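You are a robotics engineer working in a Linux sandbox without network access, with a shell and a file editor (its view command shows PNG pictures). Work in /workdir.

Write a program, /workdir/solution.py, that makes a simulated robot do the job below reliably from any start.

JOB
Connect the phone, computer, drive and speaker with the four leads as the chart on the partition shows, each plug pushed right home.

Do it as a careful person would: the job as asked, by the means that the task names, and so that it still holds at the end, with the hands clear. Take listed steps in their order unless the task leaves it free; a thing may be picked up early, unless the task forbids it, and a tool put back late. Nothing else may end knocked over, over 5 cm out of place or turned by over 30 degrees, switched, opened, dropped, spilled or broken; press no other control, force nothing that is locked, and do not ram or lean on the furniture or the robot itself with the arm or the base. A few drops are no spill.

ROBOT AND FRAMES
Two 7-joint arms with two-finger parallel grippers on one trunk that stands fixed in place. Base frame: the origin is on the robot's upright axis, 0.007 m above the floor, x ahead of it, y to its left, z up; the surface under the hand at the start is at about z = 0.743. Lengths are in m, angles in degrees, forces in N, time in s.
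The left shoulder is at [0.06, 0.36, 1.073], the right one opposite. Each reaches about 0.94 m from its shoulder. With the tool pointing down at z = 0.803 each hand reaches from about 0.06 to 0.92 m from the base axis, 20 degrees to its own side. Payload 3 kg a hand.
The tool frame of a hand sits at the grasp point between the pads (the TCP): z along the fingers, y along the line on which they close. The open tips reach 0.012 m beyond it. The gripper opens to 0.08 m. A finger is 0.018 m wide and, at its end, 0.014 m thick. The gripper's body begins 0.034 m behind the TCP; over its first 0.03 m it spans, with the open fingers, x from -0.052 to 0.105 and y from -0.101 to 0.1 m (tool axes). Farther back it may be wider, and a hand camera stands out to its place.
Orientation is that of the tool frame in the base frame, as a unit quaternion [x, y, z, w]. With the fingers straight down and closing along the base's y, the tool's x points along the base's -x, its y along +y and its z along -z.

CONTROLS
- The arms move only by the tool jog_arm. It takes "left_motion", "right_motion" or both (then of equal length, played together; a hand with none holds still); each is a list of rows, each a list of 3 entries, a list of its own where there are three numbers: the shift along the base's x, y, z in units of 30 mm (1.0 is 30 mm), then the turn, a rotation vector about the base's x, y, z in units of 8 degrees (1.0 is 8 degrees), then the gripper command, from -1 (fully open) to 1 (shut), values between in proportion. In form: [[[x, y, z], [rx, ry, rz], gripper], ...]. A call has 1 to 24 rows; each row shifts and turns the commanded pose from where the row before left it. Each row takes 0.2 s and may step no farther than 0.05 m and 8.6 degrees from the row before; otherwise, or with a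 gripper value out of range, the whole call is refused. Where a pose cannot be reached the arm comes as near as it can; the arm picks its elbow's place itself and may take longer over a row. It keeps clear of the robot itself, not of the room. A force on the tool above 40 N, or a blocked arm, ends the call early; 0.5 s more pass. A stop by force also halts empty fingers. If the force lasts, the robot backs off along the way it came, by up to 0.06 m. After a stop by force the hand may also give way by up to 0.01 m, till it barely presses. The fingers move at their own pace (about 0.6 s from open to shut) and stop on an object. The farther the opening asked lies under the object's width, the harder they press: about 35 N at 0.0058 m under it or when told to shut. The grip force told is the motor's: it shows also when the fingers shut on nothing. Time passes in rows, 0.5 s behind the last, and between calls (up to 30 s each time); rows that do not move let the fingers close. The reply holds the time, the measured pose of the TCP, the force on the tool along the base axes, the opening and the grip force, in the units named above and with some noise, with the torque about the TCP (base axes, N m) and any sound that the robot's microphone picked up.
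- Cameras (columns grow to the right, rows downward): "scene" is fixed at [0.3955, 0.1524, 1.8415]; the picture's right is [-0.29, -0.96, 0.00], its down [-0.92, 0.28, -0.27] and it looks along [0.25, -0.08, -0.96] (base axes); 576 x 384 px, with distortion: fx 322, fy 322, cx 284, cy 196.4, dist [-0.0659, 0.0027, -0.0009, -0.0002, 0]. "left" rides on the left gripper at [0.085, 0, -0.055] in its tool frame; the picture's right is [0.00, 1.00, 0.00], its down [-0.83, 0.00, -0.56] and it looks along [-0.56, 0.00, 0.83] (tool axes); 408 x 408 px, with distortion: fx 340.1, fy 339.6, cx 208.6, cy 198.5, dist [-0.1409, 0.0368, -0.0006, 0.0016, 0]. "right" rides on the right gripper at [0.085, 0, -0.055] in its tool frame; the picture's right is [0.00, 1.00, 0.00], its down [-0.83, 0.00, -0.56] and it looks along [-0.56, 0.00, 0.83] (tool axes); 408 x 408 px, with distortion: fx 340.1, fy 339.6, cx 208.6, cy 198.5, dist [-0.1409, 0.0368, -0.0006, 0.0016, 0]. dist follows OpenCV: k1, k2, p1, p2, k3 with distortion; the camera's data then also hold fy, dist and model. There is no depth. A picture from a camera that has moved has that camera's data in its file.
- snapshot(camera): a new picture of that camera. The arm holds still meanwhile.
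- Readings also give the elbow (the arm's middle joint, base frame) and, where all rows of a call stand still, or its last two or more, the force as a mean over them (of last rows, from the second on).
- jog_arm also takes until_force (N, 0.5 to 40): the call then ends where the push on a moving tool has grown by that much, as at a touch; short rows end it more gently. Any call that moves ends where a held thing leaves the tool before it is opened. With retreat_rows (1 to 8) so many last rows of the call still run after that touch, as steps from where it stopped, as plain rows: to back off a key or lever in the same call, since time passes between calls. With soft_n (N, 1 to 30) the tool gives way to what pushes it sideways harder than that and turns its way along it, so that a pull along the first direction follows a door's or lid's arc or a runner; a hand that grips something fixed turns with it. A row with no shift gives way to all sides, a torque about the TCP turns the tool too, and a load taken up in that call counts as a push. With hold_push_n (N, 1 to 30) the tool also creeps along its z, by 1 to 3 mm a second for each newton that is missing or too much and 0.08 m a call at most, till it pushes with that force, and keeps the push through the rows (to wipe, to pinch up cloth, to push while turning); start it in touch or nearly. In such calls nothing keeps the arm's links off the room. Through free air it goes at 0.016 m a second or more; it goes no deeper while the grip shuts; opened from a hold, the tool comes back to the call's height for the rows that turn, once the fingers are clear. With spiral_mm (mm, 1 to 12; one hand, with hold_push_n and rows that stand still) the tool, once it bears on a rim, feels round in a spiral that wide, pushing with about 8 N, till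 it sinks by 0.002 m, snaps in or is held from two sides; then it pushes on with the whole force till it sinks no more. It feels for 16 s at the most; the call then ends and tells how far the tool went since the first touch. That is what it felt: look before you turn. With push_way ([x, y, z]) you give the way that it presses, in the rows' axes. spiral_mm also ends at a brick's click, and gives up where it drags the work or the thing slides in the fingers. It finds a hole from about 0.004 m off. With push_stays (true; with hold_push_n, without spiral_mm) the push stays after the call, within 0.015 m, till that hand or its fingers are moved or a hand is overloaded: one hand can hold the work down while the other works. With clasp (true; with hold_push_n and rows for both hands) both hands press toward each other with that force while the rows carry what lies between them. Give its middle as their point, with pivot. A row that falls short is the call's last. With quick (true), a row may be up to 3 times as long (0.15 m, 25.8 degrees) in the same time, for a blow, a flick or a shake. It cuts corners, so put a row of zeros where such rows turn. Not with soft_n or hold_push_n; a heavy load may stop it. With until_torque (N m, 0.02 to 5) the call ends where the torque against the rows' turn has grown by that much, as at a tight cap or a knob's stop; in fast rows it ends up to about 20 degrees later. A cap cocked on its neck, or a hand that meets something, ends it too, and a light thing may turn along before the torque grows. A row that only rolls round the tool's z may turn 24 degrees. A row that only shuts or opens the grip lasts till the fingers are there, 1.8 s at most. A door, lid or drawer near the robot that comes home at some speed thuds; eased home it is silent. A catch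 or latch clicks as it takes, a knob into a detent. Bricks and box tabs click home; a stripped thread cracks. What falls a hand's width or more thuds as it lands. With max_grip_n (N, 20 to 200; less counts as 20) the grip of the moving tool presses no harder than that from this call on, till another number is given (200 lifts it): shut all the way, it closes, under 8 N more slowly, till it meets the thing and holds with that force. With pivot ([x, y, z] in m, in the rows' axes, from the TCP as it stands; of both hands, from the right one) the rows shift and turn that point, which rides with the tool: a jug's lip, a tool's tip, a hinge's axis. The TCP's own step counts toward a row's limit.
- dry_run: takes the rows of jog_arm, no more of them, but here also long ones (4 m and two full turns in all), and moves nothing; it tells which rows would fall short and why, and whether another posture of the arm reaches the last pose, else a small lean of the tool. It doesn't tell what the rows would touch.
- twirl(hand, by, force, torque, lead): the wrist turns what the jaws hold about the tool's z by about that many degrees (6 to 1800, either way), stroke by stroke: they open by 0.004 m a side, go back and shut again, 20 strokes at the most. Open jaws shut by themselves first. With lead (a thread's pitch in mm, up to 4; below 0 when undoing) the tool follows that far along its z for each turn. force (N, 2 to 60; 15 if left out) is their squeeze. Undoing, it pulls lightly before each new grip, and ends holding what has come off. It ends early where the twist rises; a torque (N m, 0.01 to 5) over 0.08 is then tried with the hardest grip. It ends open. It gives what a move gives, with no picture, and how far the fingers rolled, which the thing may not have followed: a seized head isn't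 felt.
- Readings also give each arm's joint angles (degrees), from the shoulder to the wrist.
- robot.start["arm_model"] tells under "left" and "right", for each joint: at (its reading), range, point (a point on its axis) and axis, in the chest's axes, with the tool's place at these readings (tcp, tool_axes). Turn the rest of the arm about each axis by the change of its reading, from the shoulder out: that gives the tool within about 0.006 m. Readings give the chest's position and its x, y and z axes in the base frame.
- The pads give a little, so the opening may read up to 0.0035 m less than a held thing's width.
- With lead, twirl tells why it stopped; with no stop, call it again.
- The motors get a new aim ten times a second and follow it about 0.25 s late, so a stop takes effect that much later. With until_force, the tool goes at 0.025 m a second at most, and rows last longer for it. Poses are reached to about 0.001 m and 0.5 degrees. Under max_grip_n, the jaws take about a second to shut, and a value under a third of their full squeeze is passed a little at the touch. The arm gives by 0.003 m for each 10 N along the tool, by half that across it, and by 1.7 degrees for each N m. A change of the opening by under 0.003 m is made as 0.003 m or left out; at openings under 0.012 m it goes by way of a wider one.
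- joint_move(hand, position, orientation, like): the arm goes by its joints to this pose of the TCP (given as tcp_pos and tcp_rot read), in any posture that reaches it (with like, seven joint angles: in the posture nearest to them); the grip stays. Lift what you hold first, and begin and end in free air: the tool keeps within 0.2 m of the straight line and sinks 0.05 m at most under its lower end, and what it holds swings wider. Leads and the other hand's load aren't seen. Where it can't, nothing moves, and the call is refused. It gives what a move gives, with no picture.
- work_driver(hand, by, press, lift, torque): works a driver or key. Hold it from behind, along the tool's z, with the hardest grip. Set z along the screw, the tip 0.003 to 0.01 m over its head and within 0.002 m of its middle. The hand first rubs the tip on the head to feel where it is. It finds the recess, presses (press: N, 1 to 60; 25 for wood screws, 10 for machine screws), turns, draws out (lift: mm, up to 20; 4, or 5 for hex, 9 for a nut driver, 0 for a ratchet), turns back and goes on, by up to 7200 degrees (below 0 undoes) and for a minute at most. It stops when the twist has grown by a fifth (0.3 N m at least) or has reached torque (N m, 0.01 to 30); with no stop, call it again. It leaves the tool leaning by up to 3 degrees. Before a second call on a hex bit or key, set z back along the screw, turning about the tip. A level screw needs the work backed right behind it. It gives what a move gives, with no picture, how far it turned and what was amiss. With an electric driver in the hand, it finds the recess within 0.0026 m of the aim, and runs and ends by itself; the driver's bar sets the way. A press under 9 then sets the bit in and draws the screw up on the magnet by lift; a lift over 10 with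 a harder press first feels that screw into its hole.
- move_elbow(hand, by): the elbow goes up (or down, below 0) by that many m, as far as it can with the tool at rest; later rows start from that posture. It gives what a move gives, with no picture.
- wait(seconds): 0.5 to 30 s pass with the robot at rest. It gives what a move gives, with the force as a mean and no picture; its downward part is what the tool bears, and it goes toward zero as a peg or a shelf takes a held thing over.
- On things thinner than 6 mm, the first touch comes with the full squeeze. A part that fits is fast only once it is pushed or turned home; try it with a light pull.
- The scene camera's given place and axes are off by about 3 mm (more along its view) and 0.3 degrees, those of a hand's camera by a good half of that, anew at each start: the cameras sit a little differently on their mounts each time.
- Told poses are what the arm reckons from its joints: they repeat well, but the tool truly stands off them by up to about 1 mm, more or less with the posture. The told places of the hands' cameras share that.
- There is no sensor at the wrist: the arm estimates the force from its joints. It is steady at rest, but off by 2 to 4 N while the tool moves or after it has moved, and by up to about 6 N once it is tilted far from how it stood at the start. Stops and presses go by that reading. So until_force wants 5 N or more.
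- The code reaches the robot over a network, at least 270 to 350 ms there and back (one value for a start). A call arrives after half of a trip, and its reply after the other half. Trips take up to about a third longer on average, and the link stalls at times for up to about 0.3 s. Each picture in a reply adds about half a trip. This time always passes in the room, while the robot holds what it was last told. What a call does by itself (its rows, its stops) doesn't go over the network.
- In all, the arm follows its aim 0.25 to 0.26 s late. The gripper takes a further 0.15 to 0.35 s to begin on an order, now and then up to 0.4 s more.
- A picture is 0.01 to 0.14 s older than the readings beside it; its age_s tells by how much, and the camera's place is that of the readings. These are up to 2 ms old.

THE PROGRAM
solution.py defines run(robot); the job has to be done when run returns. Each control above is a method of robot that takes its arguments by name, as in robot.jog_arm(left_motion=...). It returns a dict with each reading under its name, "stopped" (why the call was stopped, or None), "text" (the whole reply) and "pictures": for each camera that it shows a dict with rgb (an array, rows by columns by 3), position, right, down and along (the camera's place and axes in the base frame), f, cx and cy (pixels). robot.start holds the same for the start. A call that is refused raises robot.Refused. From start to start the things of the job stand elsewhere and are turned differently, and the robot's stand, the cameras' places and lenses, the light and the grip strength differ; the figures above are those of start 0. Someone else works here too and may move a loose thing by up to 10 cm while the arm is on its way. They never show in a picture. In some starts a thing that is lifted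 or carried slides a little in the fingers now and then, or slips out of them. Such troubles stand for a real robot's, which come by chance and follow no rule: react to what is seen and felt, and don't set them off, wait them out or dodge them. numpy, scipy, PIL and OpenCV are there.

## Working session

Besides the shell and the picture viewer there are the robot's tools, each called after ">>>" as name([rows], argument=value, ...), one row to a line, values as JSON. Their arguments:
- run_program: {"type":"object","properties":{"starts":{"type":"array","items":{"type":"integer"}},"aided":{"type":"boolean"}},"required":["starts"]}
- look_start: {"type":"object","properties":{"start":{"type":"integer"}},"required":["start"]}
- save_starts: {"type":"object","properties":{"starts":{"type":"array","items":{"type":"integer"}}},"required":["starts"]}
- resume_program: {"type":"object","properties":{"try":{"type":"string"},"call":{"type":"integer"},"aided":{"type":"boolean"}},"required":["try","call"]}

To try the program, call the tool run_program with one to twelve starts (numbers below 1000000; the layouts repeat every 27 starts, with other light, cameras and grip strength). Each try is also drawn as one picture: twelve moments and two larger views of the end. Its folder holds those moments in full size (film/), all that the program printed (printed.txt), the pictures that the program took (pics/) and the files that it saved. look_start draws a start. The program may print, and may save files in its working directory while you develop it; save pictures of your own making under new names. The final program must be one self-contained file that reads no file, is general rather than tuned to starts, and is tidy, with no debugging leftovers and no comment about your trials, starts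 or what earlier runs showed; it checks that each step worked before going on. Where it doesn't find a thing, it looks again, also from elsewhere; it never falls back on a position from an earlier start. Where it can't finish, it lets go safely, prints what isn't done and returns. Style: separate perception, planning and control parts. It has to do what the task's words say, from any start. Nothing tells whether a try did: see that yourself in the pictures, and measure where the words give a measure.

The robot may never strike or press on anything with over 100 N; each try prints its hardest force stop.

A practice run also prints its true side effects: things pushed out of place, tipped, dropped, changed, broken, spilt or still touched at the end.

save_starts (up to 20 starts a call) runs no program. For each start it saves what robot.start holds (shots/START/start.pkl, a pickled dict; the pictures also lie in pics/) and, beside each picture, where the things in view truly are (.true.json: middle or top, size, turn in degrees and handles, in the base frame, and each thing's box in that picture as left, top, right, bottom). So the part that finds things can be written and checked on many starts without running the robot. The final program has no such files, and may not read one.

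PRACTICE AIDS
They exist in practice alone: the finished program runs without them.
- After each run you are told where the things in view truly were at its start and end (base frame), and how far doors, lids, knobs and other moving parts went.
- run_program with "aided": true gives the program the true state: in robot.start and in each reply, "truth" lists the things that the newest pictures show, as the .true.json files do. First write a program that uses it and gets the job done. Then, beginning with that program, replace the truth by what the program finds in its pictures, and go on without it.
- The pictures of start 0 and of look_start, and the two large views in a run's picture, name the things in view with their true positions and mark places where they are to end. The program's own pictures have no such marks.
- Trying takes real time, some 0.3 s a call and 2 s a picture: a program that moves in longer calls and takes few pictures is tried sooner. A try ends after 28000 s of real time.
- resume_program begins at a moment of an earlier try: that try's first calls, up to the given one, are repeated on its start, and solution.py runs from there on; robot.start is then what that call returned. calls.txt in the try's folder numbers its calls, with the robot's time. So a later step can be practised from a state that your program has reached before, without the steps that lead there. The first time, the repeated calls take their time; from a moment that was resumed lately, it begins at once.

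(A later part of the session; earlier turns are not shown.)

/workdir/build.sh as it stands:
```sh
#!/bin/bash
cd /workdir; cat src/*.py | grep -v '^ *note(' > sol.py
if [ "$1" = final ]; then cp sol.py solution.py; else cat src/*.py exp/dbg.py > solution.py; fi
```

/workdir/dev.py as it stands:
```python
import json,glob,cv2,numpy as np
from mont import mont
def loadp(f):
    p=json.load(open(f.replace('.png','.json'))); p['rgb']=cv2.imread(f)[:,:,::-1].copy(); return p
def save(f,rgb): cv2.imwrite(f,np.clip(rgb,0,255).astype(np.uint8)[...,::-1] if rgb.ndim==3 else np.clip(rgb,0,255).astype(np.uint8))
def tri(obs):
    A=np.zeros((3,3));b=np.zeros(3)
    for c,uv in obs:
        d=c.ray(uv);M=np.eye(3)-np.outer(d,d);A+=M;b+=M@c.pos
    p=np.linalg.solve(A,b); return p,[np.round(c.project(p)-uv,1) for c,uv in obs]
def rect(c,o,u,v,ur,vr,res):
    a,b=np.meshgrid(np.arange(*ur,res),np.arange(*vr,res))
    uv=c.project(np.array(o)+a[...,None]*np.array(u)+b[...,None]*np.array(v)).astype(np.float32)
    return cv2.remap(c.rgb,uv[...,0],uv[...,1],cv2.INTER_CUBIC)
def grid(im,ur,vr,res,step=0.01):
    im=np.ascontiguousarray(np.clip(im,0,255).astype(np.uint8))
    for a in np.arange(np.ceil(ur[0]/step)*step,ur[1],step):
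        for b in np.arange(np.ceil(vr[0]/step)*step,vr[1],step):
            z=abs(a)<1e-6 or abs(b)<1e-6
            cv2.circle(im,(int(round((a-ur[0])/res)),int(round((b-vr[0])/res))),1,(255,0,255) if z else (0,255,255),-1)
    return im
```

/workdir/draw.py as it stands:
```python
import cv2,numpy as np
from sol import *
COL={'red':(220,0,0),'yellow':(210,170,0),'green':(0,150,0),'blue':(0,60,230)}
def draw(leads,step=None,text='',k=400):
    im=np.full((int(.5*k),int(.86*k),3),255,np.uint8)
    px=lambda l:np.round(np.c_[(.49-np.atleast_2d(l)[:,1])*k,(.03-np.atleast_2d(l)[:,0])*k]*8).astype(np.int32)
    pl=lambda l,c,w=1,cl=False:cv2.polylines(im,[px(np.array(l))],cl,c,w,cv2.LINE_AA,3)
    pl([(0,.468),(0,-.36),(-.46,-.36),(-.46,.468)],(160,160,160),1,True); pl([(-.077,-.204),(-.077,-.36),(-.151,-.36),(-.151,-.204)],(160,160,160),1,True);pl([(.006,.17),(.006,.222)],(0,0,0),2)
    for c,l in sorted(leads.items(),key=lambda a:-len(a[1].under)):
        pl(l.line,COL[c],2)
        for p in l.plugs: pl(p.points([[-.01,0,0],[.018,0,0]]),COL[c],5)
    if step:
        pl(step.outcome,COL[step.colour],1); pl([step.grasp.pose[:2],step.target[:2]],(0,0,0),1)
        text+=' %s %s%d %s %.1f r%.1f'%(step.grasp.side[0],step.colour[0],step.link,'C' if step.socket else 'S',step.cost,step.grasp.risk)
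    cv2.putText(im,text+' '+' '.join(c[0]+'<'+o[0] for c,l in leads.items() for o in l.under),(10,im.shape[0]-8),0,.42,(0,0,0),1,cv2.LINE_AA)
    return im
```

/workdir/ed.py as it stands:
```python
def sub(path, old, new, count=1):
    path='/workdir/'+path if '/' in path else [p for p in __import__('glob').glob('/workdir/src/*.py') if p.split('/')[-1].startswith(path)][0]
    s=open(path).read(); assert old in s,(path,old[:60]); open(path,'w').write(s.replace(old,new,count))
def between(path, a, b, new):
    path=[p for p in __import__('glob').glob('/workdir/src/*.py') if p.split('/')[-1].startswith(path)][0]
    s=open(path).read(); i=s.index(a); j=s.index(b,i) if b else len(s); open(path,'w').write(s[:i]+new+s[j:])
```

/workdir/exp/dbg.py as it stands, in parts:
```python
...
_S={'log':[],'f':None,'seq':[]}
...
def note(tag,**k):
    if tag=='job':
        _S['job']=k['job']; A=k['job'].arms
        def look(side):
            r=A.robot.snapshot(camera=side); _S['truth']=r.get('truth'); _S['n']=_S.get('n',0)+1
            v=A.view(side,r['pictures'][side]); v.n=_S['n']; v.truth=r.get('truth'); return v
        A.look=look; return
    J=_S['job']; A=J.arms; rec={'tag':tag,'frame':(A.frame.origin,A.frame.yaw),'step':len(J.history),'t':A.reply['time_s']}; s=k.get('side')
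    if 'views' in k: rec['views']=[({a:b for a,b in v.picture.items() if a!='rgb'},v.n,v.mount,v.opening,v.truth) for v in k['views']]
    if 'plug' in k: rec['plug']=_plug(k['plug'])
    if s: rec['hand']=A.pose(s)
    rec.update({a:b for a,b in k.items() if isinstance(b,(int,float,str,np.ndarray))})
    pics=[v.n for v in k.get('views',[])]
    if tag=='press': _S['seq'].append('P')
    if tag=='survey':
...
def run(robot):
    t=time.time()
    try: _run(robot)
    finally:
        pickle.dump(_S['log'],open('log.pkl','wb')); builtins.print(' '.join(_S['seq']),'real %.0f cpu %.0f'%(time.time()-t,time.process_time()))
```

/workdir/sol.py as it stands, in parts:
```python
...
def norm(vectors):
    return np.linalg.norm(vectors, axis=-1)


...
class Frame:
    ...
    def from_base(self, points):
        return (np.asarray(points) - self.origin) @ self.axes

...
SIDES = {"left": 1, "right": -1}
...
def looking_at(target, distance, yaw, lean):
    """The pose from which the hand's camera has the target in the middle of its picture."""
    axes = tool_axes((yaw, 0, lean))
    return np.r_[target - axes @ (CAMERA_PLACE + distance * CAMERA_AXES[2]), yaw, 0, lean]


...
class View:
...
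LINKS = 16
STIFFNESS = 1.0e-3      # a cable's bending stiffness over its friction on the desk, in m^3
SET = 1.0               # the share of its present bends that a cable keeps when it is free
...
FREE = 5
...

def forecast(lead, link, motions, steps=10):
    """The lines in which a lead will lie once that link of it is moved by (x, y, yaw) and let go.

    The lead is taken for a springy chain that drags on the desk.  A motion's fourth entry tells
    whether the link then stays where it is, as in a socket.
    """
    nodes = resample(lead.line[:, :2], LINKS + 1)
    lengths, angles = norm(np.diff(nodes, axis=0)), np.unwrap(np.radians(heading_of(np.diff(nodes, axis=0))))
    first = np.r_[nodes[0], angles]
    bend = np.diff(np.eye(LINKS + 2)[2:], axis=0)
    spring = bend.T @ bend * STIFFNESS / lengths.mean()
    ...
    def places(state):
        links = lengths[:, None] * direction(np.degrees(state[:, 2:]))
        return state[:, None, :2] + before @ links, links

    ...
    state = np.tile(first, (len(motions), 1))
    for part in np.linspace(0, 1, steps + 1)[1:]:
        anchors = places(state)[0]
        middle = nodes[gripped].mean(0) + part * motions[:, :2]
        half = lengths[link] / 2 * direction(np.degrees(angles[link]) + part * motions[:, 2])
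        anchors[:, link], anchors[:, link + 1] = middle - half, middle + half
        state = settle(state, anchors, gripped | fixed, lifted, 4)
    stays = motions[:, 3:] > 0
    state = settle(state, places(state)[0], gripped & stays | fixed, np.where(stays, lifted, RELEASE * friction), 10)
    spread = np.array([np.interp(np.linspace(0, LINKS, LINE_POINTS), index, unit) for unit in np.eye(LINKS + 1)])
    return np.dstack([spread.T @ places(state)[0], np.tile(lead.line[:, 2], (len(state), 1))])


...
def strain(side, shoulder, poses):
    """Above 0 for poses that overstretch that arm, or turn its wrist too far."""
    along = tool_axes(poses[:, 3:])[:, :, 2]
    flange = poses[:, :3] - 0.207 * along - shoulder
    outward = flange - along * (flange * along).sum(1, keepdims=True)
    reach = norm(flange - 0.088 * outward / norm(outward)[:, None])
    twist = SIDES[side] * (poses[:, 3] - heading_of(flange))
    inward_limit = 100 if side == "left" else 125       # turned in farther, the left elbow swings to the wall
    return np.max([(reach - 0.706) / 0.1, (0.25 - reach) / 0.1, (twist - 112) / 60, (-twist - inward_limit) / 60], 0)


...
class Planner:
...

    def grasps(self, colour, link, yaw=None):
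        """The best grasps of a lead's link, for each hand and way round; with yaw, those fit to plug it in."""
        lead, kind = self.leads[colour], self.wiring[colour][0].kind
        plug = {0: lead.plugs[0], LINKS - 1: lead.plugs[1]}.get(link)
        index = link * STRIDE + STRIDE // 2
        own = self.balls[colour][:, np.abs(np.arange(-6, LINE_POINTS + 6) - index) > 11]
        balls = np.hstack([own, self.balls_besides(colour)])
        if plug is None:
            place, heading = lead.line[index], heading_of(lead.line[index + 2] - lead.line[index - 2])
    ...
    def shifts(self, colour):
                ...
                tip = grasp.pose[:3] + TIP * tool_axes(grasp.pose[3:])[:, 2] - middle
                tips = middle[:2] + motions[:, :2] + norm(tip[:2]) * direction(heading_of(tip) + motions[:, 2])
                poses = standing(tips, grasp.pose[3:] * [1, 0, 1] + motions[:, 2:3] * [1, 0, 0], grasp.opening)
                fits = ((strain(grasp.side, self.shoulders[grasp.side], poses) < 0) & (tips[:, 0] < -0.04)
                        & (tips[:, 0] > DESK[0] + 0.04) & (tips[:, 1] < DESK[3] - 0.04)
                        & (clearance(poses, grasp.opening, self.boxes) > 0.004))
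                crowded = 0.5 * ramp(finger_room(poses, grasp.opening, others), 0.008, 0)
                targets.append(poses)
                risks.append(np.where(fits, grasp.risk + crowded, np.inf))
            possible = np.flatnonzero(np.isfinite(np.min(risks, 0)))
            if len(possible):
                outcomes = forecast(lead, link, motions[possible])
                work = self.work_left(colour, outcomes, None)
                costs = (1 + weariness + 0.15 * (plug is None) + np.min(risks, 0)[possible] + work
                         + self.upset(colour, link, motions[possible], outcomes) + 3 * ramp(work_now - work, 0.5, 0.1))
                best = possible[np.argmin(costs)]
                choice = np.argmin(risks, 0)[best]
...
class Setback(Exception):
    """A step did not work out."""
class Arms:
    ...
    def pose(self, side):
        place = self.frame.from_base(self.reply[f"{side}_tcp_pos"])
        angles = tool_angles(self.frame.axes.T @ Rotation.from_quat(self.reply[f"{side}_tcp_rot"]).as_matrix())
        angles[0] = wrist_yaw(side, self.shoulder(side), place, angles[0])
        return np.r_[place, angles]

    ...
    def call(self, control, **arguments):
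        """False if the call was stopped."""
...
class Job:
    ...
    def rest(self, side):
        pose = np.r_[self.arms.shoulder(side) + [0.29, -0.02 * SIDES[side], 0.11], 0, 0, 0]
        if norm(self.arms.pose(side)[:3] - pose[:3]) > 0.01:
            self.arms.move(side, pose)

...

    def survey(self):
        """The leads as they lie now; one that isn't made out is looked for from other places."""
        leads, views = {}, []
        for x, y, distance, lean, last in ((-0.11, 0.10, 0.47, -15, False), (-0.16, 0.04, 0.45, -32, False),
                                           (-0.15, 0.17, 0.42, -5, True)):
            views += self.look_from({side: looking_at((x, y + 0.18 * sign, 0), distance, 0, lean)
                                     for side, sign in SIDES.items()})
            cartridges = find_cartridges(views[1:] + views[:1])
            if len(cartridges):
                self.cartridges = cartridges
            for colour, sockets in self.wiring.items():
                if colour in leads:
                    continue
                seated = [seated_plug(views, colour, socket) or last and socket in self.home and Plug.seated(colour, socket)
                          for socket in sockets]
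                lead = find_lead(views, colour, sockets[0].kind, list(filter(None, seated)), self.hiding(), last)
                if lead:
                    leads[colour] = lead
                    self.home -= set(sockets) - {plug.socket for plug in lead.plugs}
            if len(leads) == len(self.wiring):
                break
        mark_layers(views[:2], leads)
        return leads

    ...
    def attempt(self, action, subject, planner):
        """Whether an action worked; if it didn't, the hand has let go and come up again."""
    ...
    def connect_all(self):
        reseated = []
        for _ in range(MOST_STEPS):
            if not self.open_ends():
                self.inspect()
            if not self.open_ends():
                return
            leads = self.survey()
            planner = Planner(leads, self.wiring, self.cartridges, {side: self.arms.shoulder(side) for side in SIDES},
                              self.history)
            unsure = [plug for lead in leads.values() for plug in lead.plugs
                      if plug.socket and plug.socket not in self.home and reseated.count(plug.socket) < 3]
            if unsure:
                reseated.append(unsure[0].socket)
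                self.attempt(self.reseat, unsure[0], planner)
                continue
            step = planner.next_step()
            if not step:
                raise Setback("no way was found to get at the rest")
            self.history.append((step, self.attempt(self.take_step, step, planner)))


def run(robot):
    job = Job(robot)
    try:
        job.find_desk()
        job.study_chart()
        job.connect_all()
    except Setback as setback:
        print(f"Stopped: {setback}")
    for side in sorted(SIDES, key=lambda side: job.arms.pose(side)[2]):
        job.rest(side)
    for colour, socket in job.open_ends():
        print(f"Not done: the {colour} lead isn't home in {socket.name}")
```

```bash
cd /workdir && python3 - <<'E'
from ed import *
between('d1','STIFFNESS =','\n\ndef forecast','''STIFFNESS = 1.8e-3      # a cable's bending stiffness over its friction on the desk, in m^3
SET = 0.45              # the share of its present bends that a cable keeps when it is free
PLUG_DRAG = 0.12        # a plug drags like so many m of cable
LIFTED = 4              # so many links are off the desk beside a hand or a socket
''')
sub('d1','< FREE]','<= LIFTED]')
sub('d1','RELEASE * friction','friction')
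sub('d2','''    inward_limit = 100 if side == "left" else 125       # turned in farther, the left elbow swings to the wall
''','')
sub('d2','(-twist - inward_limit) / 60','(-twist - 150) / 60')
sub('d2','''    def grasps(self, colour''','''    def shifts_near(self, colour, places):
        return sum((norm(places[..., :2] - step.target[:2]) < 0.04) * 1.0
                   for step, _ in self.history if step.colour == colour and not step.socket)

    def grasps(self, colour''')
sub('d2','''risks.append(np.where(fits, grasp.risk + crowded, np.inf))''','''risks.append(np.where(fits, grasp.risk + crowded + 0.3 * self.shifts_near(colour, poses), np.inf))''')
sub('exp/dbg.py','''        A.look=look; return''','''        A.look=look; call=A.call; _S['elbow']=0
        def call2(*a,**k):
            r=call(*a,**k); _S['elbow']=max(_S['elbow'],A.frame.from_base(A.reply['left_elbow'])[1] if A.frame.yaw else 0); return r
        A.call=call2; return''')
sub('exp/dbg.py',''''real %.0f cpu %.0f'%(time.time()-t,time.process_time())''',''''real %.0f cpu %.0f elbow %.2f'%(time.time()-t,time.process_time(),_S['elbow'])''')
E
./build.sh && time python3 offline.py "[0,9,13,26]"
```

```text
0 11 b~ y G r R G R B B Y Y 23s
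9 11 g~ r~ Y Y b B B G G R R 23s
13 13 y b G r~ G b~ B b~ R R B Y Y 27s
26 12 B y r~ r B Y g~ R R Y G G 27s
11.75
real	0m50.860s
user	1m36.998s
sys	0m2.993s
```

```bash
cd /workdir && python3 - <<'E'
from ed import *
sub('f','''    def survey(self):
        """The leads as they lie now; one that isn't made out is looked for from other places."""''','''    def survey(self, aside):
        """The leads as they lie now; one that isn't made out is looked for from other places."""''')
sub('f','looking_at((x, y + 0.18 * sign, 0), distance, 0, lean)','looking_at((x, y + aside + 0.18 * sign, 0), distance, 0, lean)')
sub('f','''        reseated = []
''','''        reseated, stances = [], [0.0, -0.09, -0.04]
''')
sub('f','leads = self.survey()','leads = self.survey(stances[0])')
sub('f','''            if not step:
                raise Setback("no way was found to get at the rest")
            self.history.append((step, self.attempt(self.take_step, step, planner)))
''','''            if step:
                self.history.append((step, self.attempt(self.take_step, step, planner)))
            elif len(stances) > 1:
                stances.pop(0)
            else:
                raise Setback("no way was found to get at the rest")
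''')
sub('f','''    for side in sorted(SIDES, key=lambda side: job.arms.pose(side)[2]):
        job.rest(side)
''','''    for side in sorted(SIDES, key=lambda side: job.arms.pose(side)[2]):
        with suppress(Setback):
            job.rest(side)
''')
E
./build.sh && python3 -c "import solution"
```

```text
(no output)
```

>>> run_program(starts=[145,146,148,149,150,151,152,153,154,155], aided=true)

```text
start 145: the program ran to its end; ended at 1240 s after 579 calls; force stops 0; side effects: none; picture: runs/019_start145/film.png
truly, at the start (base frame, m): yellow lead middle [0.611, 0.09, 0.755]; yellow plug middle [0.599, 0.272, 0.758], turned 21.0 degrees; yellow plug middle [0.647, -0.096, 0.757], turned -165.0 degrees; green lead middle [0.492, 0.014, 0.754]; green plug middle [0.502, 0.202, 0.756], turned -29.0 degrees; green plug middle [0.51, -0.178, 0.756], turned -173.0 degrees; blue lead middle [0.585, -0.03, 0.755]; blue plug middle [0.611, 0.16, 0.757], turned -3.0 degrees; blue plug middle [0.531, -0.213, 0.757], turned 150.0 degrees; red lead middle [0.639, -0.014, 0.753]; red plug middle [0.654, 0.176, 0.756], turned -5.0 degrees; red plug middle [0.624, -0.204, 0.756], turned 175.0 degrees; ink cartridge middle [0.551, -0.309, 0.783], turned -96.0 degrees; ink cartridge middle [0.545, -0.343, 0.783], turned 84.0 degrees; ink cartridge middle [0.545, -0.378, 0.783], turned -96.0 degrees; ink cartridge middle [0.539, -0.412, 0.783], turned 84.0 degrees
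truly, at the end (base frame, m): yellow lead middle [0.606, 0.245, 0.763]; yellow plug middle [0.708, 0.262, 0.778], turned -97.0 degrees; yellow plug middle [0.7, 0.184, 0.778], turned -96.0 degrees; green lead middle [0.568, -0.167, 0.764]; green plug middle [0.674, -0.091, 0.778], turned -96.0 degrees; green plug middle [0.659, -0.249, 0.778], turned -95.0 degrees; blue lead middle [0.588, 0.077, 0.764]; blue plug middle [0.693, 0.114, 0.778], turned -96.0 degrees; blue plug middle [0.685, 0.029, 0.778], turned -96.0 degrees; red lead middle [0.58, -0.063, 0.763]; red plug middle [0.679, -0.013, 0.778], turned -96.0 degrees; red plug middle [0.664, -0.162, 0.778], turned -97.0 degrees; ink cartridge middle [0.545, -0.378, 0.783], turned -96.0 degrees; ink cartridge middle [0.539, -0.412, 0.783], turned 84.0 degrees; ink cartridge middle [0.545, -0.343, 0.783], turned 84.0 degrees
y~ r g r r~ g b~ R R Y g~ b y~ B! B! b~ g b~ b! Y G G B! B B real 1452 cpu 131 elbow 0.44

start 146: the program ran to its end; ended at 693 s after 320 calls; force stops 0; side effects: none; picture: runs/019_start146/film.png
truly, at the start (base frame, m): yellow lead middle [0.586, 0.164, 0.756]; yellow plug middle [0.567, 0.351, 0.758], turned 22.0 degrees; yellow plug middle [0.527, -0.011, 0.758], turned 133.0 degrees; green lead middle [0.615, 0.078, 0.754]; green plug middle [0.547, 0.247, 0.757], turned -14.0 degrees; green plug middle [0.648, -0.096, 0.757], turned 151.0 degrees; blue lead middle [0.668, 0.225, 0.755]; blue plug middle [0.668, 0.413, 0.758], turned -12.0 degrees; blue plug middle [0.709, 0.039, 0.758], turned -172.0 degrees; red lead middle [0.698, 0.129, 0.754]; red plug middle [0.694, 0.317, 0.757], turned -11.0 degrees; red plug middle [0.711, -0.06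, 0.757], turned -166.0 degrees; ink cartridge middle [0.68, -0.197, 0.782], turned -84.0 degrees; ink cartridge middle [0.681, -0.231, 0.782], turned 96.0 degrees; ink cartridge middle [0.687, -0.264, 0.782], turned -84.0 degrees; cartridge holder middle [0.684, -0.247, 0.76], turned -84.0 degrees
truly, at the end (base frame, m): yellow lead middle [0.622, 0.339, 0.765]; yellow plug middle [0.721, 0.395, 0.779], turned -84.0 degrees; yellow plug middle [0.729, 0.317, 0.779], turned -84.0 degrees; green lead middle [0.67, -0.059, 0.765]; green plug middle [0.756, 0.043, 0.779], turned -84.0 degrees; green plug middle [0.773, -0.115, 0.779], turned -84.0 degrees; blue lead middle [0.644, 0.186, 0.766]; blue plug middle [0.735, 0.248, 0.779], turned -84.0 degrees; blue plug middle [0.744, 0.161, 0.779], turned -82.0 degrees; red lead middle [0.722, 0.08, 0.804]; red plug middle [0.746, 0.122, 0.778], turned -88.0 degrees; red plug middle [0.761, -0.029, 0.779], turned -85.0 degrees
y g G b~ r b~ R R B G B Y Y real 802 cpu 69 elbow 0.45

start 148: the program ran to its end; ended at 1406 s after 692 calls; force stops 0; side effects: none; picture: runs/019_start148/film.png
truly, at the start (base frame, m): yellow lead middle [0.566, 0.146, 0.764]; yellow plug middle [0.64, 0.323, 0.764], turned -28.0 degrees; yellow plug middle [0.483, -0.026, 0.764], turned 147.0 degrees; green lead middle [0.549, 0.06, 0.761]; green plug middle [0.478, 0.237, 0.763], turned 15.0 degrees; green plug middle [0.607, -0.121, 0.763], turned -172.0 degrees; blue lead middle [0.589, 0.227, 0.762]; blue plug middle [0.571, 0.399, 0.766], turned 39.0 degrees; blue plug middle [0.614, 0.059, 0.765], turned -133.0 degrees; red lead middle [0.652, 0.055, 0.761]; red plug middle [0.658, 0.241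, 0.763], turned -2.0 degrees; red plug middle [0.654, -0.121, 0.763], turned -178.0 degrees; ink cartridge middle [0.577, -0.232, 0.794], turned -89.0 degrees; ink cartridge middle [0.575, -0.271, 0.794], turned 91.0 degrees; ink cartridge middle [0.579, -0.309, 0.794], turned -89.0 degrees; cartridge holder middle [0.577, -0.29, 0.768], turned -89.0 degrees
truly, at the end (base frame, m): yellow lead middle [0.571, 0.289, 0.773]; yellow plug middle [0.623, 0.265, 0.765], turned 54.0 degrees; yellow plug middle [0.669, 0.269, 0.785], turned 92.0 degrees; green lead middle [0.576, -0.083, 0.773]; green plug middle [0.673, -0.007, 0.785], turned -89.0 degrees; green plug middle [0.676, -0.166, 0.785], turned -89.0 degrees; blue lead middle [0.578, 0.17, 0.771]; blue plug middle [0.67, 0.199, 0.785], turned -90.0 degrees; blue plug middle [0.671, 0.113, 0.785], turned -88.0 degrees; red lead middle [0.58, -0.015, 0.772]; red plug middle [0.67, 0.071, 0.785], turned -89.0 degrees; red plug middle [0.673, -0.079, 0.785], turned -88.0 degrees
Stopped: no way was found to get at the rest
Not done: the yellow lead isn't home in network B
y~ r~ B B y~ Y G y! y~ y! y~ Y! y~ y! y~! Y! Y! y~ Y! y~ R r G R y! y~ real 1502 cpu 173 elbow 0.43

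start 149: the program ran to its end; ended at 1404 s after 630 calls; force stops 0; side effects: none; picture: runs/019_start149/film.png
truly, at the start (base frame, m): yellow lead middle [0.47, 0.214, 0.758]; yellow plug middle [0.526, 0.386, 0.761], turned -34.0 degrees; yellow plug middle [0.533, 0.068, 0.761], turned -111.0 degrees; green lead middle [0.623, 0.082, 0.758]; green plug middle [0.575, 0.262, 0.76], turned -4.0 degrees; green plug middle [0.626, -0.1, 0.76], turned 162.0 degrees; blue lead middle [0.639, 0.239, 0.76]; blue plug middle [0.64, 0.412, 0.761], turned 13.0 degrees; blue plug middle [0.692, 0.081, 0.762], turned -143.0 degrees; red lead middle [0.661, 0.071, 0.76]; red plug middle [0.627, 0.256, 0.76], turned -2.0 degrees; red plug middle [0.717, -0.107, 0.76], turned -154.0 degrees; ink cartridge middle [0.634, -0.203, 0.788], turned -88.0 degrees; ink cartridge middle [0.632, -0.239, 0.788], turned 92.0 degrees; ink cartridge middle [0.636, -0.274, 0.788], turned -88.0 degrees; cartridge holder middle [0.634, -0.256, 0.764], turned -88.0 degrees
truly, at the end (base frame, m): yellow lead middle [0.61, 0.338, 0.768]; yellow plug middle [0.713, 0.382, 0.782], turned -88.0 degrees; yellow plug middle [0.716, 0.304, 0.782], turned -88.0 degrees; green lead middle [0.634, -0.04, 0.769]; green plug middle [0.726, 0.029, 0.782], turned -88.0 degrees; green plug middle [0.732, -0.13, 0.782], turned -88.0 degrees; blue lead middle [0.635, 0.2, 0.769]; blue plug middle [0.718, 0.234, 0.782], turned -88.0 degrees; blue plug middle [0.721, 0.148, 0.782], turned -87.0 degrees; red lead middle [0.684, 0.017, 0.768]; red plug middle [0.721, 0.105, 0.782], turned -84.0 degrees; red plug middle [0.726, -0.044, 0.782], turned -87.0 degrees
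r~ B r G R g G r r r r r~ B Y r~ r~ r~ r r r Y r r~ r r r r r R real 1535 cpu 136 elbow 0.45

start 150: the program ran to its end; ended at 809 s after 353 calls; force stops 0; side effects: none; picture: runs/019_start150/film.png
truly, at the start (base frame, m): yellow lead middle [0.508, 0.131, 0.755]; yellow plug middle [0.515, 0.313, 0.758], turned -1.0 degrees; yellow plug middle [0.41, -0.017, 0.758], turned 123.0 degrees; green lead middle [0.578, 0.122, 0.755]; green plug middle [0.558, 0.309, 0.757], turned -18.0 degrees; green plug middle [0.597, -0.07, 0.757], turned -177.0 degrees; blue lead middle [0.683, 0.317, 0.755]; blue plug middle [0.626, 0.496, 0.758], turned 34.0 degrees; blue plug middle [0.7, 0.128, 0.758], turned -172.0 degrees; red lead middle [0.658, 0.144, 0.754]; red plug middle [0.645, 0.331, 0.757], turned -12.0 degrees; red plug middle [0.692, -0.043, 0.757], turned -169.0 degrees; ink cartridge middle [0.64, -0.117, 0.786], turned -84.0 degrees; ink cartridge middle [0.641, -0.155, 0.786], turned 96.0 degrees; ink cartridge middle [0.648, -0.192, 0.786], turned -84.0 degrees; cartridge holder middle [0.644, -0.173, 0.761], turned -84.0 degrees
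truly, at the end (base frame, m): yellow lead middle [0.583, 0.413, 0.765]; yellow plug middle [0.681, 0.469, 0.779], turned -85.0 degrees; yellow plug middle [0.69, 0.391, 0.779], turned -84.0 degrees; green lead middle [0.631, 0.015, 0.767]; green plug middle [0.717, 0.117, 0.779], turned -84.0 degrees; green plug middle [0.733, -0.041, 0.779], turned -84.0 degrees; blue lead middle [0.603, 0.269, 0.766]; blue plug middle [0.696, 0.322, 0.779], turned -86.0 degrees; blue plug middle [0.705, 0.236, 0.779], turned -84.0 degrees; red lead middle [0.62, 0.103, 0.765]; red plug middle [0.708, 0.194, 0.779], turned -84.0 degrees; red plug middle [0.723, 0.045, 0.779], turned -84.0 degrees
truly, parts that move: printer cover turns from 0 (shut) to 125 (open) degrees: 110.1 at the start, 110.1 to 110.1 on the way, 110.1 at the end
b! b~ r~ y G g~ B B r G R R Y Y real 901 cpu 80 elbow 0.46

start 151: the program ran to its end; ended at 615 s after 280 calls; force stops 0; side effects: none; picture: runs/019_start151/film.png
truly, at the start (base frame, m): yellow lead middle [0.57, 0.144, 0.746]; yellow plug middle [0.515, 0.322, 0.748], turned 31.0 degrees; yellow plug middle [0.538, -0.037, 0.748], turned 155.0 degrees; green lead middle [0.584, 0.055, 0.745]; green plug middle [0.486, 0.212, 0.747], turned 31.0 degrees; green plug middle [0.597, -0.117, 0.747], turned 160.0 degrees; blue lead middle [0.639, 0.182, 0.745]; blue plug middle [0.638, 0.365, 0.748], turned -19.0 degrees; blue plug middle [0.715, 0.009, 0.749], turned -146.0 degrees; red lead middle [0.689, 0.055, 0.745]; red plug middle [0.7, 0.245, 0.747], turned -2.0 degrees; red plug middle [0.682, -0.134, 0.747], turned 179.0 degrees; ink cartridge middle [0.643, -0.233, 0.773], turned -88.0 degrees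; ink cartridge middle [0.641, -0.268, 0.773], turned 92.0 degrees; ink cartridge middle [0.645, -0.301, 0.773], turned -88.0 degrees; cartridge holder middle [0.643, -0.284, 0.751], turned -88.0 degrees
truly, at the end (base frame, m): yellow lead middle [0.618, 0.314, 0.756]; yellow plug middle [0.72, 0.354, 0.769], turned -88.0 degrees; yellow plug middle [0.723, 0.276, 0.769], turned -88.0 degrees; green lead middle [0.64, -0.078, 0.756]; green plug middle [0.735, 0.0, 0.769], turned -88.0 degrees; green plug middle [0.741, -0.158, 0.769], turned -88.0 degrees; blue lead middle [0.626, 0.158, 0.757]; blue plug middle [0.726, 0.206, 0.769], turned -88.0 degrees; blue plug middle [0.73, 0.12, 0.769], turned -87.0 degrees; red lead middle [0.636, 0.008, 0.755]; red plug middle [0.729, 0.079, 0.769], turned -88.0 degrees; red plug middle [0.735, -0.071, 0.77], turned -88.0 degrees
y~ g r~ R B G R B Y G Y real 665 cpu 63 elbow 0.45

start 152: the program ran to its end; ended at 723 s after 322 calls; force stops 0; side effects: none; picture: runs/019_start152/film.png
truly, at the start (base frame, m): yellow lead middle [0.554, 0.066, 0.759]; yellow plug middle [0.609, 0.247, 0.762], turned -6.0 degrees; yellow plug middle [0.476, -0.109, 0.762], turned 168.0 degrees; green lead middle [0.65, 0.023, 0.759]; green plug middle [0.693, 0.211, 0.761], turned -9.0 degrees; green plug middle [0.613, -0.166, 0.761], turned 161.0 degrees; blue lead middle [0.764, 0.14, 0.76]; blue plug middle [0.702, 0.317, 0.762], turned 31.0 degrees; blue plug middle [0.757, -0.047, 0.762], turned 163.0 degrees; red lead middle [0.697, -0.02, 0.758]; red plug middle [0.736, 0.165, 0.761], turned -3.0 degrees; red plug middle [0.651, -0.203, 0.761], turned 170.0 degrees; ink cartridge middle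 [0.667, -0.287, 0.787], turned -91.0 degrees; ink cartridge middle [0.663, -0.321, 0.787], turned 89.0 degrees; ink cartridge middle [0.665, -0.355, 0.787], turned -91.0 degrees; cartridge holder middle [0.664, -0.338, 0.764], turned -91.0 degrees
truly, at the end (base frame, m): yellow lead middle [0.677, 0.265, 0.769]; yellow plug middle [0.781, 0.295, 0.783], turned -92.0 degrees; yellow plug middle [0.779, 0.217, 0.783], turned -92.0 degrees; green lead middle [0.673, -0.133, 0.77]; green plug middle [0.773, -0.059, 0.783], turned -91.0 degrees; green plug middle [0.769, -0.218, 0.783], turned -92.0 degrees; blue lead middle [0.701, 0.122, 0.765]; blue plug middle [0.778, 0.147, 0.783], turned -91.0 degrees; blue plug middle [0.736, 0.213, 0.762], turned 1.0 degrees; red lead middle [0.674, -0.059, 0.769]; red plug middle [0.772, 0.019, 0.783], turned -92.0 degrees; red plug middle [0.77, -0.132, 0.783], turned -91.0 degrees
Stopped: no way was found to get at the rest
Not done: the blue lead isn't home in computer LAN
g~ r~ b~! b~ R R G G B Y Y real 763 cpu 79 elbow 0.45

start 153: the program ran to its end; ended at 770 s after 359 calls; force stops 0; side effects: pressed on wallx- with the arm or base; picture: runs/019_start153/film.png
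truly, at the start (base frame, m): yellow lead middle [0.511, 0.054, 0.763]; yellow plug middle [0.572, 0.228, 0.766], turned -39.0 degrees; yellow plug middle [0.504, -0.134, 0.766], turned 171.0 degrees; green lead middle [0.644, -0.052, 0.763]; green plug middle [0.568, 0.12, 0.765], turned 4.0 degrees; green plug middle [0.697, -0.23, 0.765], turned -174.0 degrees; blue lead middle [0.646, 0.19, 0.763]; blue plug middle [0.653, 0.382, 0.766], turned -2.0 degrees; blue plug middle [0.639, -0.002, 0.766], turned 179.0 degrees; red lead middle [0.687, 0.032, 0.764]; red plug middle [0.677, 0.214, 0.765], turned 11.0 degrees; red plug middle [0.613, -0.132, 0.765], turned 136.0 degrees; ink cartridge middle [0.629, -0.227, 0.792], turned -90.0 degrees; ink cartridge middle [0.626, -0.262, 0.792], turned 90.0 degrees; ink cartridge middle [0.63, -0.298, 0.792], turned -90.0 degrees; ink cartridge middle [0.627, -0.333, 0.792], turned 90.0 degrees
truly, at the end (base frame, m): green lead middle [0.63, -0.079, 0.774]; green plug middle [0.728, 0.002, 0.787], turned -89.0 degrees; green plug middle [0.73, -0.157, 0.787], turned -89.0 degrees; blue lead middle [0.632, 0.177, 0.773]; blue plug middle [0.726, 0.208, 0.787], turned -89.0 degrees; blue plug middle [0.727, 0.122, 0.787], turned -89.0 degrees; red lead middle [0.63, -0.002, 0.774]; red plug middle [0.725, 0.08, 0.787], turned -90.0 degrees; red plug middle [0.726, -0.071, 0.786], turned -87.0 degrees
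R g b b y G y B r~ R B G Y Y real 898 cpu 76 elbow 0.45

start 154: the program ran to its end; ended at 1989 s after 860 calls; force stops 0; side effects: pressed on wallx- with the arm or base; picture: runs/019_start154/film.png
truly, at the start (base frame, m): yellow lead middle [0.518, 0.082, 0.756]; yellow plug middle [0.509, 0.27, 0.759], turned 19.0 degrees; yellow plug middle [0.528, -0.107, 0.759], turned -177.0 degrees; green lead middle [0.642, 0.143, 0.758]; green plug middle [0.638, 0.328, 0.758], turned -8.0 degrees; green plug middle [0.6, -0.021, 0.758], turned 128.0 degrees; blue lead middle [0.634, 0.152, 0.757]; blue plug middle [0.596, 0.336, 0.759], turned -3.0 degrees; blue plug middle [0.684, -0.033, 0.759], turned -178.0 degrees; red lead middle [0.658, 0.073, 0.755]; red plug middle [0.682, 0.262, 0.758], turned -7.0 degrees; red plug middle [0.633, -0.116, 0.758], turned 173.0 degrees; ink cartridge middle [0.627, -0.212, 0.787], turned -88.0 degrees; ink cartridge middle [0.625, -0.25, 0.787], turned 92.0 degrees; ink cartridge middle [0.629, -0.287, 0.787], turned -88.0 degrees; cartridge holder middle [0.627, -0.269, 0.762], turned -88.0 degrees
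truly, at the end (base frame, m): yellow lead middle [0.607, 0.333, 0.767]; yellow plug middle [0.709, 0.37, 0.78], turned -88.0 degrees; yellow plug middle [0.712, 0.292, 0.78], turned -88.0 degrees; green lead middle [0.589, -0.075, 0.767]; green plug middle [0.726, -0.143, 0.78], turned -88.0 degrees; green plug middle [0.623, -0.005, 0.761], turned -177.0 degrees; blue lead middle [0.574, 0.233, 0.76]; blue plug middle [0.714, 0.222, 0.78], turned -88.0 degrees; blue plug middle [0.571, 0.153, 0.759], turned -106.0 degrees; red lead middle [0.606, 0.211, 0.763]; red plug middle [0.716, 0.094, 0.78], turned -90.0 degrees; red plug middle [0.48, 0.265, 0.758], turned 121.0 degrees
Not done: the red lead isn't home in drive USB
Not done: the green lead isn't home in computer OUT
Not done: the blue lead isn't home in computer LAN
y y g y~ g~ b~ g~ b~ g~ g~ b g~ b~ g~ b~ g b~ g~ b~ b g g r B b~ G y G! Y g b~ b~ R g b~ Y G! G! G! g~ real 2555 cpu 217 elbow 0.46

start 155: the program ran to its end; ended at 997 s after 474 calls; force stops 1, the hardest at 52 N; side effects: none; picture: runs/019_start155/film.png
truly, at the start (base frame, m): yellow lead middle [0.568, 0.18, 0.746]; yellow plug middle [0.505, 0.338, 0.748], turned 55.0 degrees; yellow plug middle [0.529, -0.002, 0.747], turned 158.0 degrees; green lead middle [0.601, 0.157, 0.744]; green plug middle [0.65, 0.339, 0.746], turned -27.0 degrees; green plug middle [0.596, -0.03, 0.746], turned -166.0 degrees; blue lead middle [0.581, 0.181, 0.744]; blue plug middle [0.585, 0.372, 0.747], turned -6.0 degrees; blue plug middle [0.633, 0.014, 0.748], turned -116.0 degrees; red lead middle [0.711, 0.086, 0.745]; red plug middle [0.657, 0.259, 0.746], turned 33.0 degrees; red plug middle [0.674, -0.091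, 0.746], turned 145.0 degrees; ink cartridge middle [0.639, -0.204, 0.774], turned -87.0 degrees; ink cartridge middle [0.638, -0.24, 0.774], turned 93.0 degrees; ink cartridge middle [0.643, -0.276, 0.774], turned -87.0 degrees; ink cartridge middle [0.642, -0.313, 0.774], turned 93.0 degrees
truly, at the end (base frame, m): yellow lead middle [0.606, 0.337, 0.755]; yellow plug middle [0.708, 0.381, 0.768], turned -87.0 degrees; yellow plug middle [0.712, 0.303, 0.768], turned -87.0 degrees; green lead middle [0.634, -0.05, 0.754]; green plug middle [0.727, 0.028, 0.768], turned -87.0 degrees; green plug middle [0.736, -0.131, 0.768], turned -87.0 degrees; blue lead middle [0.615, 0.192, 0.754]; blue plug middle [0.715, 0.234, 0.768], turned -88.0 degrees; blue plug middle [0.72, 0.147, 0.768], turned -86.0 degrees; red lead middle [0.754, 0.195, 0.799]; red plug middle [0.719, 0.108, 0.768], turned -93.0 degrees; red plug middle [0.872, 0.311, 0.756], turned 13.0 degrees
Stopped: no way was found to get at the rest
Not done: the red lead isn't home in drive USB
r~ y r g B B g R R G! g r~ r~ G G Y Y real 1154 cpu 118 elbow 0.43
```

```bash
cd /workdir && cat show.py draw.py | head -70; grep -c snap runs/019_start*/log.txt; grep -h "eased" runs/019_start*/log.txt | grep -vc snap;  grep -v "push\|tuck\|socket\|eased" runs/019_start148/log.txt | cut -c1-200 | sed -n 1,200p | tail -95
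```

```text
import pickle,sys,glob
from draw import *
from dev import save,mont
SN={s.name:s for s in SOCKETS};K={'red':USB,'yellow':LAN,'blue':LAN,'green':JACK}
def plug(p): return Plug(p[0],K[p[0]],p[1],SN.get(p[2]))
def leads(L): return {c:Lead([plug(p) for p in l[0]],l[1],l[2]) for c,l in L.items()}
def step(p): return Step(p[0],p[1],None,Grasp(*p[2]),p[3],SN.get(p[4]),p[5],p[6])
def load(d): return pickle.load(open(d+'/log.pkl','rb'))
def files(d): return sorted(glob.glob(d+'/pics/*.png'),key=lambda f:int(f.split('/')[-1].split('_')[0]))[2:]
def pic(d,n): return cv2.imread(files(d)[n])[:,:,::-1].copy()
def views(d,r): return [View({**p,'rgb':pic(d,n)},Frame(*r['frame']),m,o) for p,n,m,o,_ in r['views']]
if __name__=='__main__':
    d='runs/'+sys.argv[1]
    if len(sys.argv)>2:
        ims=[pic(d,int(n)) for n in sys.argv[2:]]
        for i,n in zip(ims,sys.argv[2:]): cv2.putText(i,n,(5,20),0,.6,(255,255,255),2)
        save('tmp/m.png',mont(ims,min(4,len(ims))))
    else: save('tmp/p.png',mont([draw(leads(r['leads']),step(r['plan']) if 'plan' in r else None,str(r['step'])) for r in load(d) if r['tag']=='plan'],5))
import cv2,numpy as np
from sol import *
COL={'red':(220,0,0),'yellow':(210,170,0),'green':(0,150,0),'blue':(0,60,230)}
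def draw(leads,step=None,text='',k=400):
    im=np.full((int(.5*k),int(.86*k),3),255,np.uint8)
    px=lambda l:np.round(np.c_[(.49-np.atleast_2d(l)[:,1])*k,(.03-np.atleast_2d(l)[:,0])*k]*8).astype(np.int32)
    pl=lambda l,c,w=1,cl=False:cv2.polylines(im,[px(np.array(l))],cl,c,w,cv2.LINE_AA,3)
    pl([(0,.468),(0,-.36),(-.46,-.36),(-.46,.468)],(160,160,160),1,True); pl([(-.077,-.204),(-.077,-.36),(-.151,-.36),(-.151,-.204)],(160,160,160),1,True);pl([(.006,.17),(.006,.222)],(0,0,0),2)
    for c,l in sorted(leads.items(),key=lambda a:-len(a[1].under)):
        pl(l.line,COL[c],2)
        for p in l.plugs: pl(p.points([[-.01,0,0],[.018,0,0]]),COL[c],5)
    if step:
        pl(step.outcome,COL[step.colour],1); pl([step.grasp.pose[:2],step.target[:2]],(0,0,0),1)
        text+=' %s %s%d %s %.1f r%.1f'%(step.grasp.side[0],step.colour[0],step.link,'C' if step.socket else 'S',step.cost,step.grasp.risk)
    cv2.putText(im,text+' '+' '.join(c[0]+'<'+o[0] for c,l in leads.items() for o in l.under),(10,im.shape[0]-8),0,.42,(0,0,0),1,cv2.LINE_AA)
    return im
runs/019_start145/log.txt:16
runs/019_start146/log.txt:16
runs/019_start148/log.txt:14
runs/019_start149/log.txt:16
runs/019_start150/log.txt:16
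runs/019_start151/log.txt:16
runs/019_start152/log.txt:14
runs/019_start153/log.txt:16
runs/019_start154/log.txt:10
runs/019_start155/log.txt:16
2
  survey [60, 61] only ['red', 'green', 'blue']
  survey [60, 61, 62, 63] only ['red', 'green', 'blue']
#10 t=559 [60, 61, 62, 63, 64, 65] left yellow13 -> [-82. 357.  12. -40.   0.   0.] grasp [-203.  287.   12.  -40.    0.    0.] risk 0.00 cost 7.32
  down [-0.4  0.4  3.6] True J [ 13.  20.  -1. 149.   2.  11. -30.] elbow 0.34
  survey [67, 68] only ['red', 'green', 'blue']
  survey [67, 68, 69, 70] only ['red', 'green', 'blue']
#11 t=615 [67, 68, 69, 70, 71, 72] left yellow15 -> network B grasp [-133.  395.   13.  104.    0.   10.] risk 0.11 cost 4.63
PRINT yellow lead: the plug is no longer there; looking again
  at [-133.5  395.6   63.9  104.2    0.     9.7] [-0.7 -2.4 -0.4] 0.0264 None [5.0, 18.0, -6.7, 137.5, -15.8, 27.9, 117.9]
  survey [75, 76] only ['red', 'green', 'blue']
  survey [75, 76, 77, 78] only ['red', 'green', 'blue']
#12 t=654 [75, 76, 77, 78, 79, 80] left yellow9 -> [-73. 296.  14.  35.   0.  12.] grasp [-107.  315.   14.   70.    0.   12.] risk 0.16 cost 6.57
  down [-0.1 -0.7  0.1] True J [ 24.  29. -16. 134. -16.  17.  96.] elbow 0.30
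  survey [82, 83] only ['red', 'green', 'blue']
  survey [82, 83, 84, 85] only ['red', 'green', 'blue']
#13 t=704 [82, 83, 84, 85, 86, 87] left yellow15 -> [-63. 397.  12. -49.   0.   0.] grasp [-103.  397.   12.  -49.    0.    0.] risk 0.00 cost 7.01
PRINT yellow lead: the plug is no longer there; looking again
  at [-103.3  397.9   61.5  -49.3   -0.2   -0.2] [-1.2 -2.2  1.1] 0.026 None [2.2, 21.1, -5.0, 133.3, 4.1, 26.0, -54.5]
  survey [90, 91] only ['red', 'green', 'blue']
  survey [90, 91, 92, 93] only ['red', 'green', 'blue']
#14 t=742 [90, 91, 92, 93, 94, 95] left yellow12 -> [-63. 336.  14.  -6.   0.  12.] grasp [-96. 354.  14.  69.   0.  12.] risk 0.08 cost 7.26
  down [0.9 0.4 2.6] True J [ 15.  29. -12. 131. -18.  18.  92.] elbow 0.33
PRINT yellow lead: the hand met something or lost its hold; looking again
  at [-72.  340.9  27.7  16.6   0.5  12. ] [-1.5  0.1  0. ] 0.0 stopped in row 10 (left hand): the held thing left the tool; the commanded pose is now the measured one [-1.5, 28.8, 1.5, 131.4, -29.0, 
  survey [97, 98] only ['red', 'green', 'blue']
  survey [97, 98, 99, 100] only ['red', 'green', 'blue']
#15 t=791 [97, 98, 99, 100, 101, 102] left yellow15 -> network B grasp [-85. 397.  17.  96.  -7.  10.] risk 0.94 cost 5.44
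PRINT yellow lead: the plug is no longer there; looking again
  at [-84.7 396.3  66.   95.9  -6.9   9.8] [-0.9 -2.7 -0.2] 0.0257 None [17.1, 22.8, -18.4, 133.5, -10.6, 19.4, 107.5]
  survey [105, 106] only ['red', 'green', 'blue']
  survey [105, 106, 107, 108] only ['red', 'green', 'blue']
#16 t=828 [105, 106, 107, 108, 109, 110] left yellow15 -> network B grasp [-85. 397.  17.  96.  -7.  10.] risk 1.74 cost 6.23
PRINT yellow lead: the plug is no longer there; looking again
  at [-85.2 396.   67.1  95.6  -7.3  10.2] [-0.9 -2.4  0.9] 0.0257 None [20.3, 22.9, -21.2, 133.9, -9.1, 18.9, 106.6]
  survey [113, 114] only ['red', 'green', 'blue']
  survey [113, 114, 115, 116] only ['red', 'green', 'blue']
#17 t=868 [113, 114, 115, 116, 117, 118] left yellow10 -> [-82. 297.  14. -35.   0.  12.] grasp [-102.  332.   15.  -70.    4.   12.] risk 0.25 cost 6.79
  down [0.3 0.3 1. ] True J [ -2.  28.   7. 134.  32.  11. -96.] elbow 0.37
  survey [120, 121] only ['red', 'green', 'blue']
  survey [120, 121, 122, 123] only ['red', 'green', 'blue']
#18 t=921 [120, 121, 122, 123, 124, 125] left yellow15 -> network B grasp [-102.  388.   13.   16.    0.   10.] risk 2.68 cost 7.15
PRINT yellow lead: the plug is no longer there; looking again
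  at [-102.2  387.2   63.1   15.5   -0.1    9.8] [-1.5 -2.2  1.4] 0.0257 None [11.0, 20.3, -11.3, 139.4, 5.7, 11.3, 11.5]
  survey [128, 129] only ['red', 'green', 'blue']
  survey [128, 129, 130, 131] only ['red', 'green', 'blue']
#19 t=956 [128, 129, 130, 131, 132, 133] left yellow11 -> [-112.  275.   12.   10.    0.    0.] grasp [-72. 344.  12. -25.   0.   0.] risk 0.33 cost 8.47
  down [-0.3 -0.2 -0.1] True J [ 15.  32. -11. 125.  15.  24. -32.] elbow 0.33
  survey [135, 136] only ['red', 'green', 'blue']
  survey [135, 136, 137, 138] only ['red', 'green', 'blue']
#20 t=1011 [135, 136, 137, 138, 139, 140] left red15 -> drive USB grasp [-222. -239.   13.  -39.    0.   10.] risk 0.00 cost 7.17
  located [141, 142] [-215.6 -240.6    5.   -38.6    0.    -0. ] ERR [1.4 1.2 1.1] 0.3 tilt 90
  down [-0.5  0.   0.3] True J [ 45.  54.  13.  86. -24.  34.  33.] elbow 0.15
  hold [143] [ 1.8 -9.2 -9.9] seen [  3.9   0.3 -10.2  -0.4 -10.4] 0.92 w 0.0161 ERR [1.3 0.4 0.3] -0.3 tilt 90
  probe  {'depth': 3.9, 'y': 0.0, 'z': 0.0, 'at': [-0.1, -0.1]} [ 0.3  0.3 -1. ]  True
  survey [144, 145] only ['red', 'green', 'blue']
  survey [144, 145, 146, 147] only ['red', 'green', 'blue']
  survey [144, 145, 146, 147, 148, 149] only ['red', 'green', 'blue']
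#21 t=1087 [144, 145, 146, 147, 148, 149] left red15 -> [-109.   56.   12.   42.    0.    0.] grasp [-129.   91.   12.   42.    0.    0.] risk 0.00 cost 3.67
  located [150, 151] [-126.6   94.1    5.    41.6    0.    -0. ] ERR [ 1.  -0.3  0.1] 0.4 tilt 88
  down [ 0.5 -0.9  0.1] True J [ 24.  34.   5. 121.  -6.  26.  75.] elbow 0.27
  survey [152, 153] only ['red', 'green', 'blue']
  survey [152, 153, 154, 155] only ['red', 'green', 'blue']
#22 t=1138 [152, 153, 154, 155, 156, 157] right green15 -> computer OUT grasp [-176.  134.   13.   98.    0.   10.] risk 0.05 cost 5.27
  located [158, 159] [-179.8  142.3    5.    97.6    0.    -0. ] ERR [-0.  -1.1  0.1] -0.5 tilt 90
  down [ 0.4  0.4 -0.4] True J [ 26.  46.  21. 105. -15.  27. -46.] elbow -0.20
  hold [160] [  6.1  -9.4 -10. ] seen [ 8.5 -1.4 -9.9  3.8 -8.9] 0.87 w 0.009 ERR [-0.1  0.3 -0.3] 0.0 tilt 90
  probe  {'depth': 9.0, 'y': 0.0, 'z': 0.0, 'at': [-0.0, -0.5]} [-1.6  2.4 -2.8]  True
  survey [161, 162] only ['red', 'green', 'blue']
  survey [161, 162, 163, 164] only ['red', 'green', 'blue']
  survey [161, 162, 163, 164, 165, 166] only ['red', 'green', 'blue']
#23 t=1209 [161, 162, 163, 164, 165, 166] left red15 -> computer USB grasp [-155.   98.   13.   52.    0.   10.] risk 0.00 cost 1.10
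  located [167, 168] [-151.8  102.1    5.    51.8    0.    -0. ] ERR [ 0.4 -0.5  1.1] 0.7 tilt 90
  down [0.7 0.1 0. ] True J [ 31.  31.  -1. 126. -25.  23. 106.] elbow 0.26
  hold [169] [  1.   -8.7 -10.1] seen [  2.9   0.5  -9.9  -0.1 -11.2] 0.93 w 0.0161 ERR [ 1.3 -0.1  1. ] -0.4 tilt 90
  probe  {'depth': 4.9, 'y': 0.0, 'z': 0.0, 'at': [0.2, 0.2]} [-0.2 -3.1 -0.9]  True
  survey [170, 171] only ['red', 'green', 'blue']
  survey [170, 171, 172, 173] only ['red', 'green', 'blue']
  survey [170, 171, 172, 173, 174, 175] only ['red', 'green', 'blue']
  survey [176, 177] only ['red', 'green', 'blue']
  survey [176, 177, 178, 179] only ['red', 'green', 'blue']
#24 t=1299 [176, 177, 178, 179, 180, 181] left yellow15 -> [-122.  365.   12.  -40.    0.    0.] grasp [-191.  325.   12.  -40.    0.    0.] risk 0.00 cost 6.74
PRINT yellow lead: the plug is no longer there; looking again
  at [-190.4  325.3   62.4  -40.    -0.4   -0.4] [-0.8 -1.7  0. ] 0.0264 None [10.9, 11.7, -4.4, 149.5, 3.2, 19.3, -35.5]
  survey [184, 185] only ['red', 'green', 'blue']
  survey [184, 185, 186, 187] only ['red', 'green', 'blue']
#25 t=1332 [184, 185, 186, 187, 188, 189] left yellow13 -> [-121.  324.   12.  -66.    0.    0.] grasp [-161.  324.   12.  -31.    0.    0.] risk 0.00 cost 4.34
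  down [0.8 0.2 3.5] True J [  9.  23.  -3. 142.   5.  15. -28.] elbow 0.35
  survey [191, 192] only ['red', 'green', 'blue']
  survey [191, 192, 193, 194] only ['red', 'green', 'blue']
  survey [191, 192, 193, 194, 195, 196] only ['red', 'green', 'blue']
  survey [197, 198] only ['red', 'green', 'blue']
  survey [197, 198, 199, 200] only ['red', 'green', 'blue']
  survey [197, 198, 199, 200, 201, 202] only ['red', 'green', 'blue']
PRINT Stopped: no way was found to get at the rest
PRINT Not done: the yellow lead isn't home in network B
```

```bash
cd /workdir && python3 show.py 019_start148
```

```text
(no output)
```

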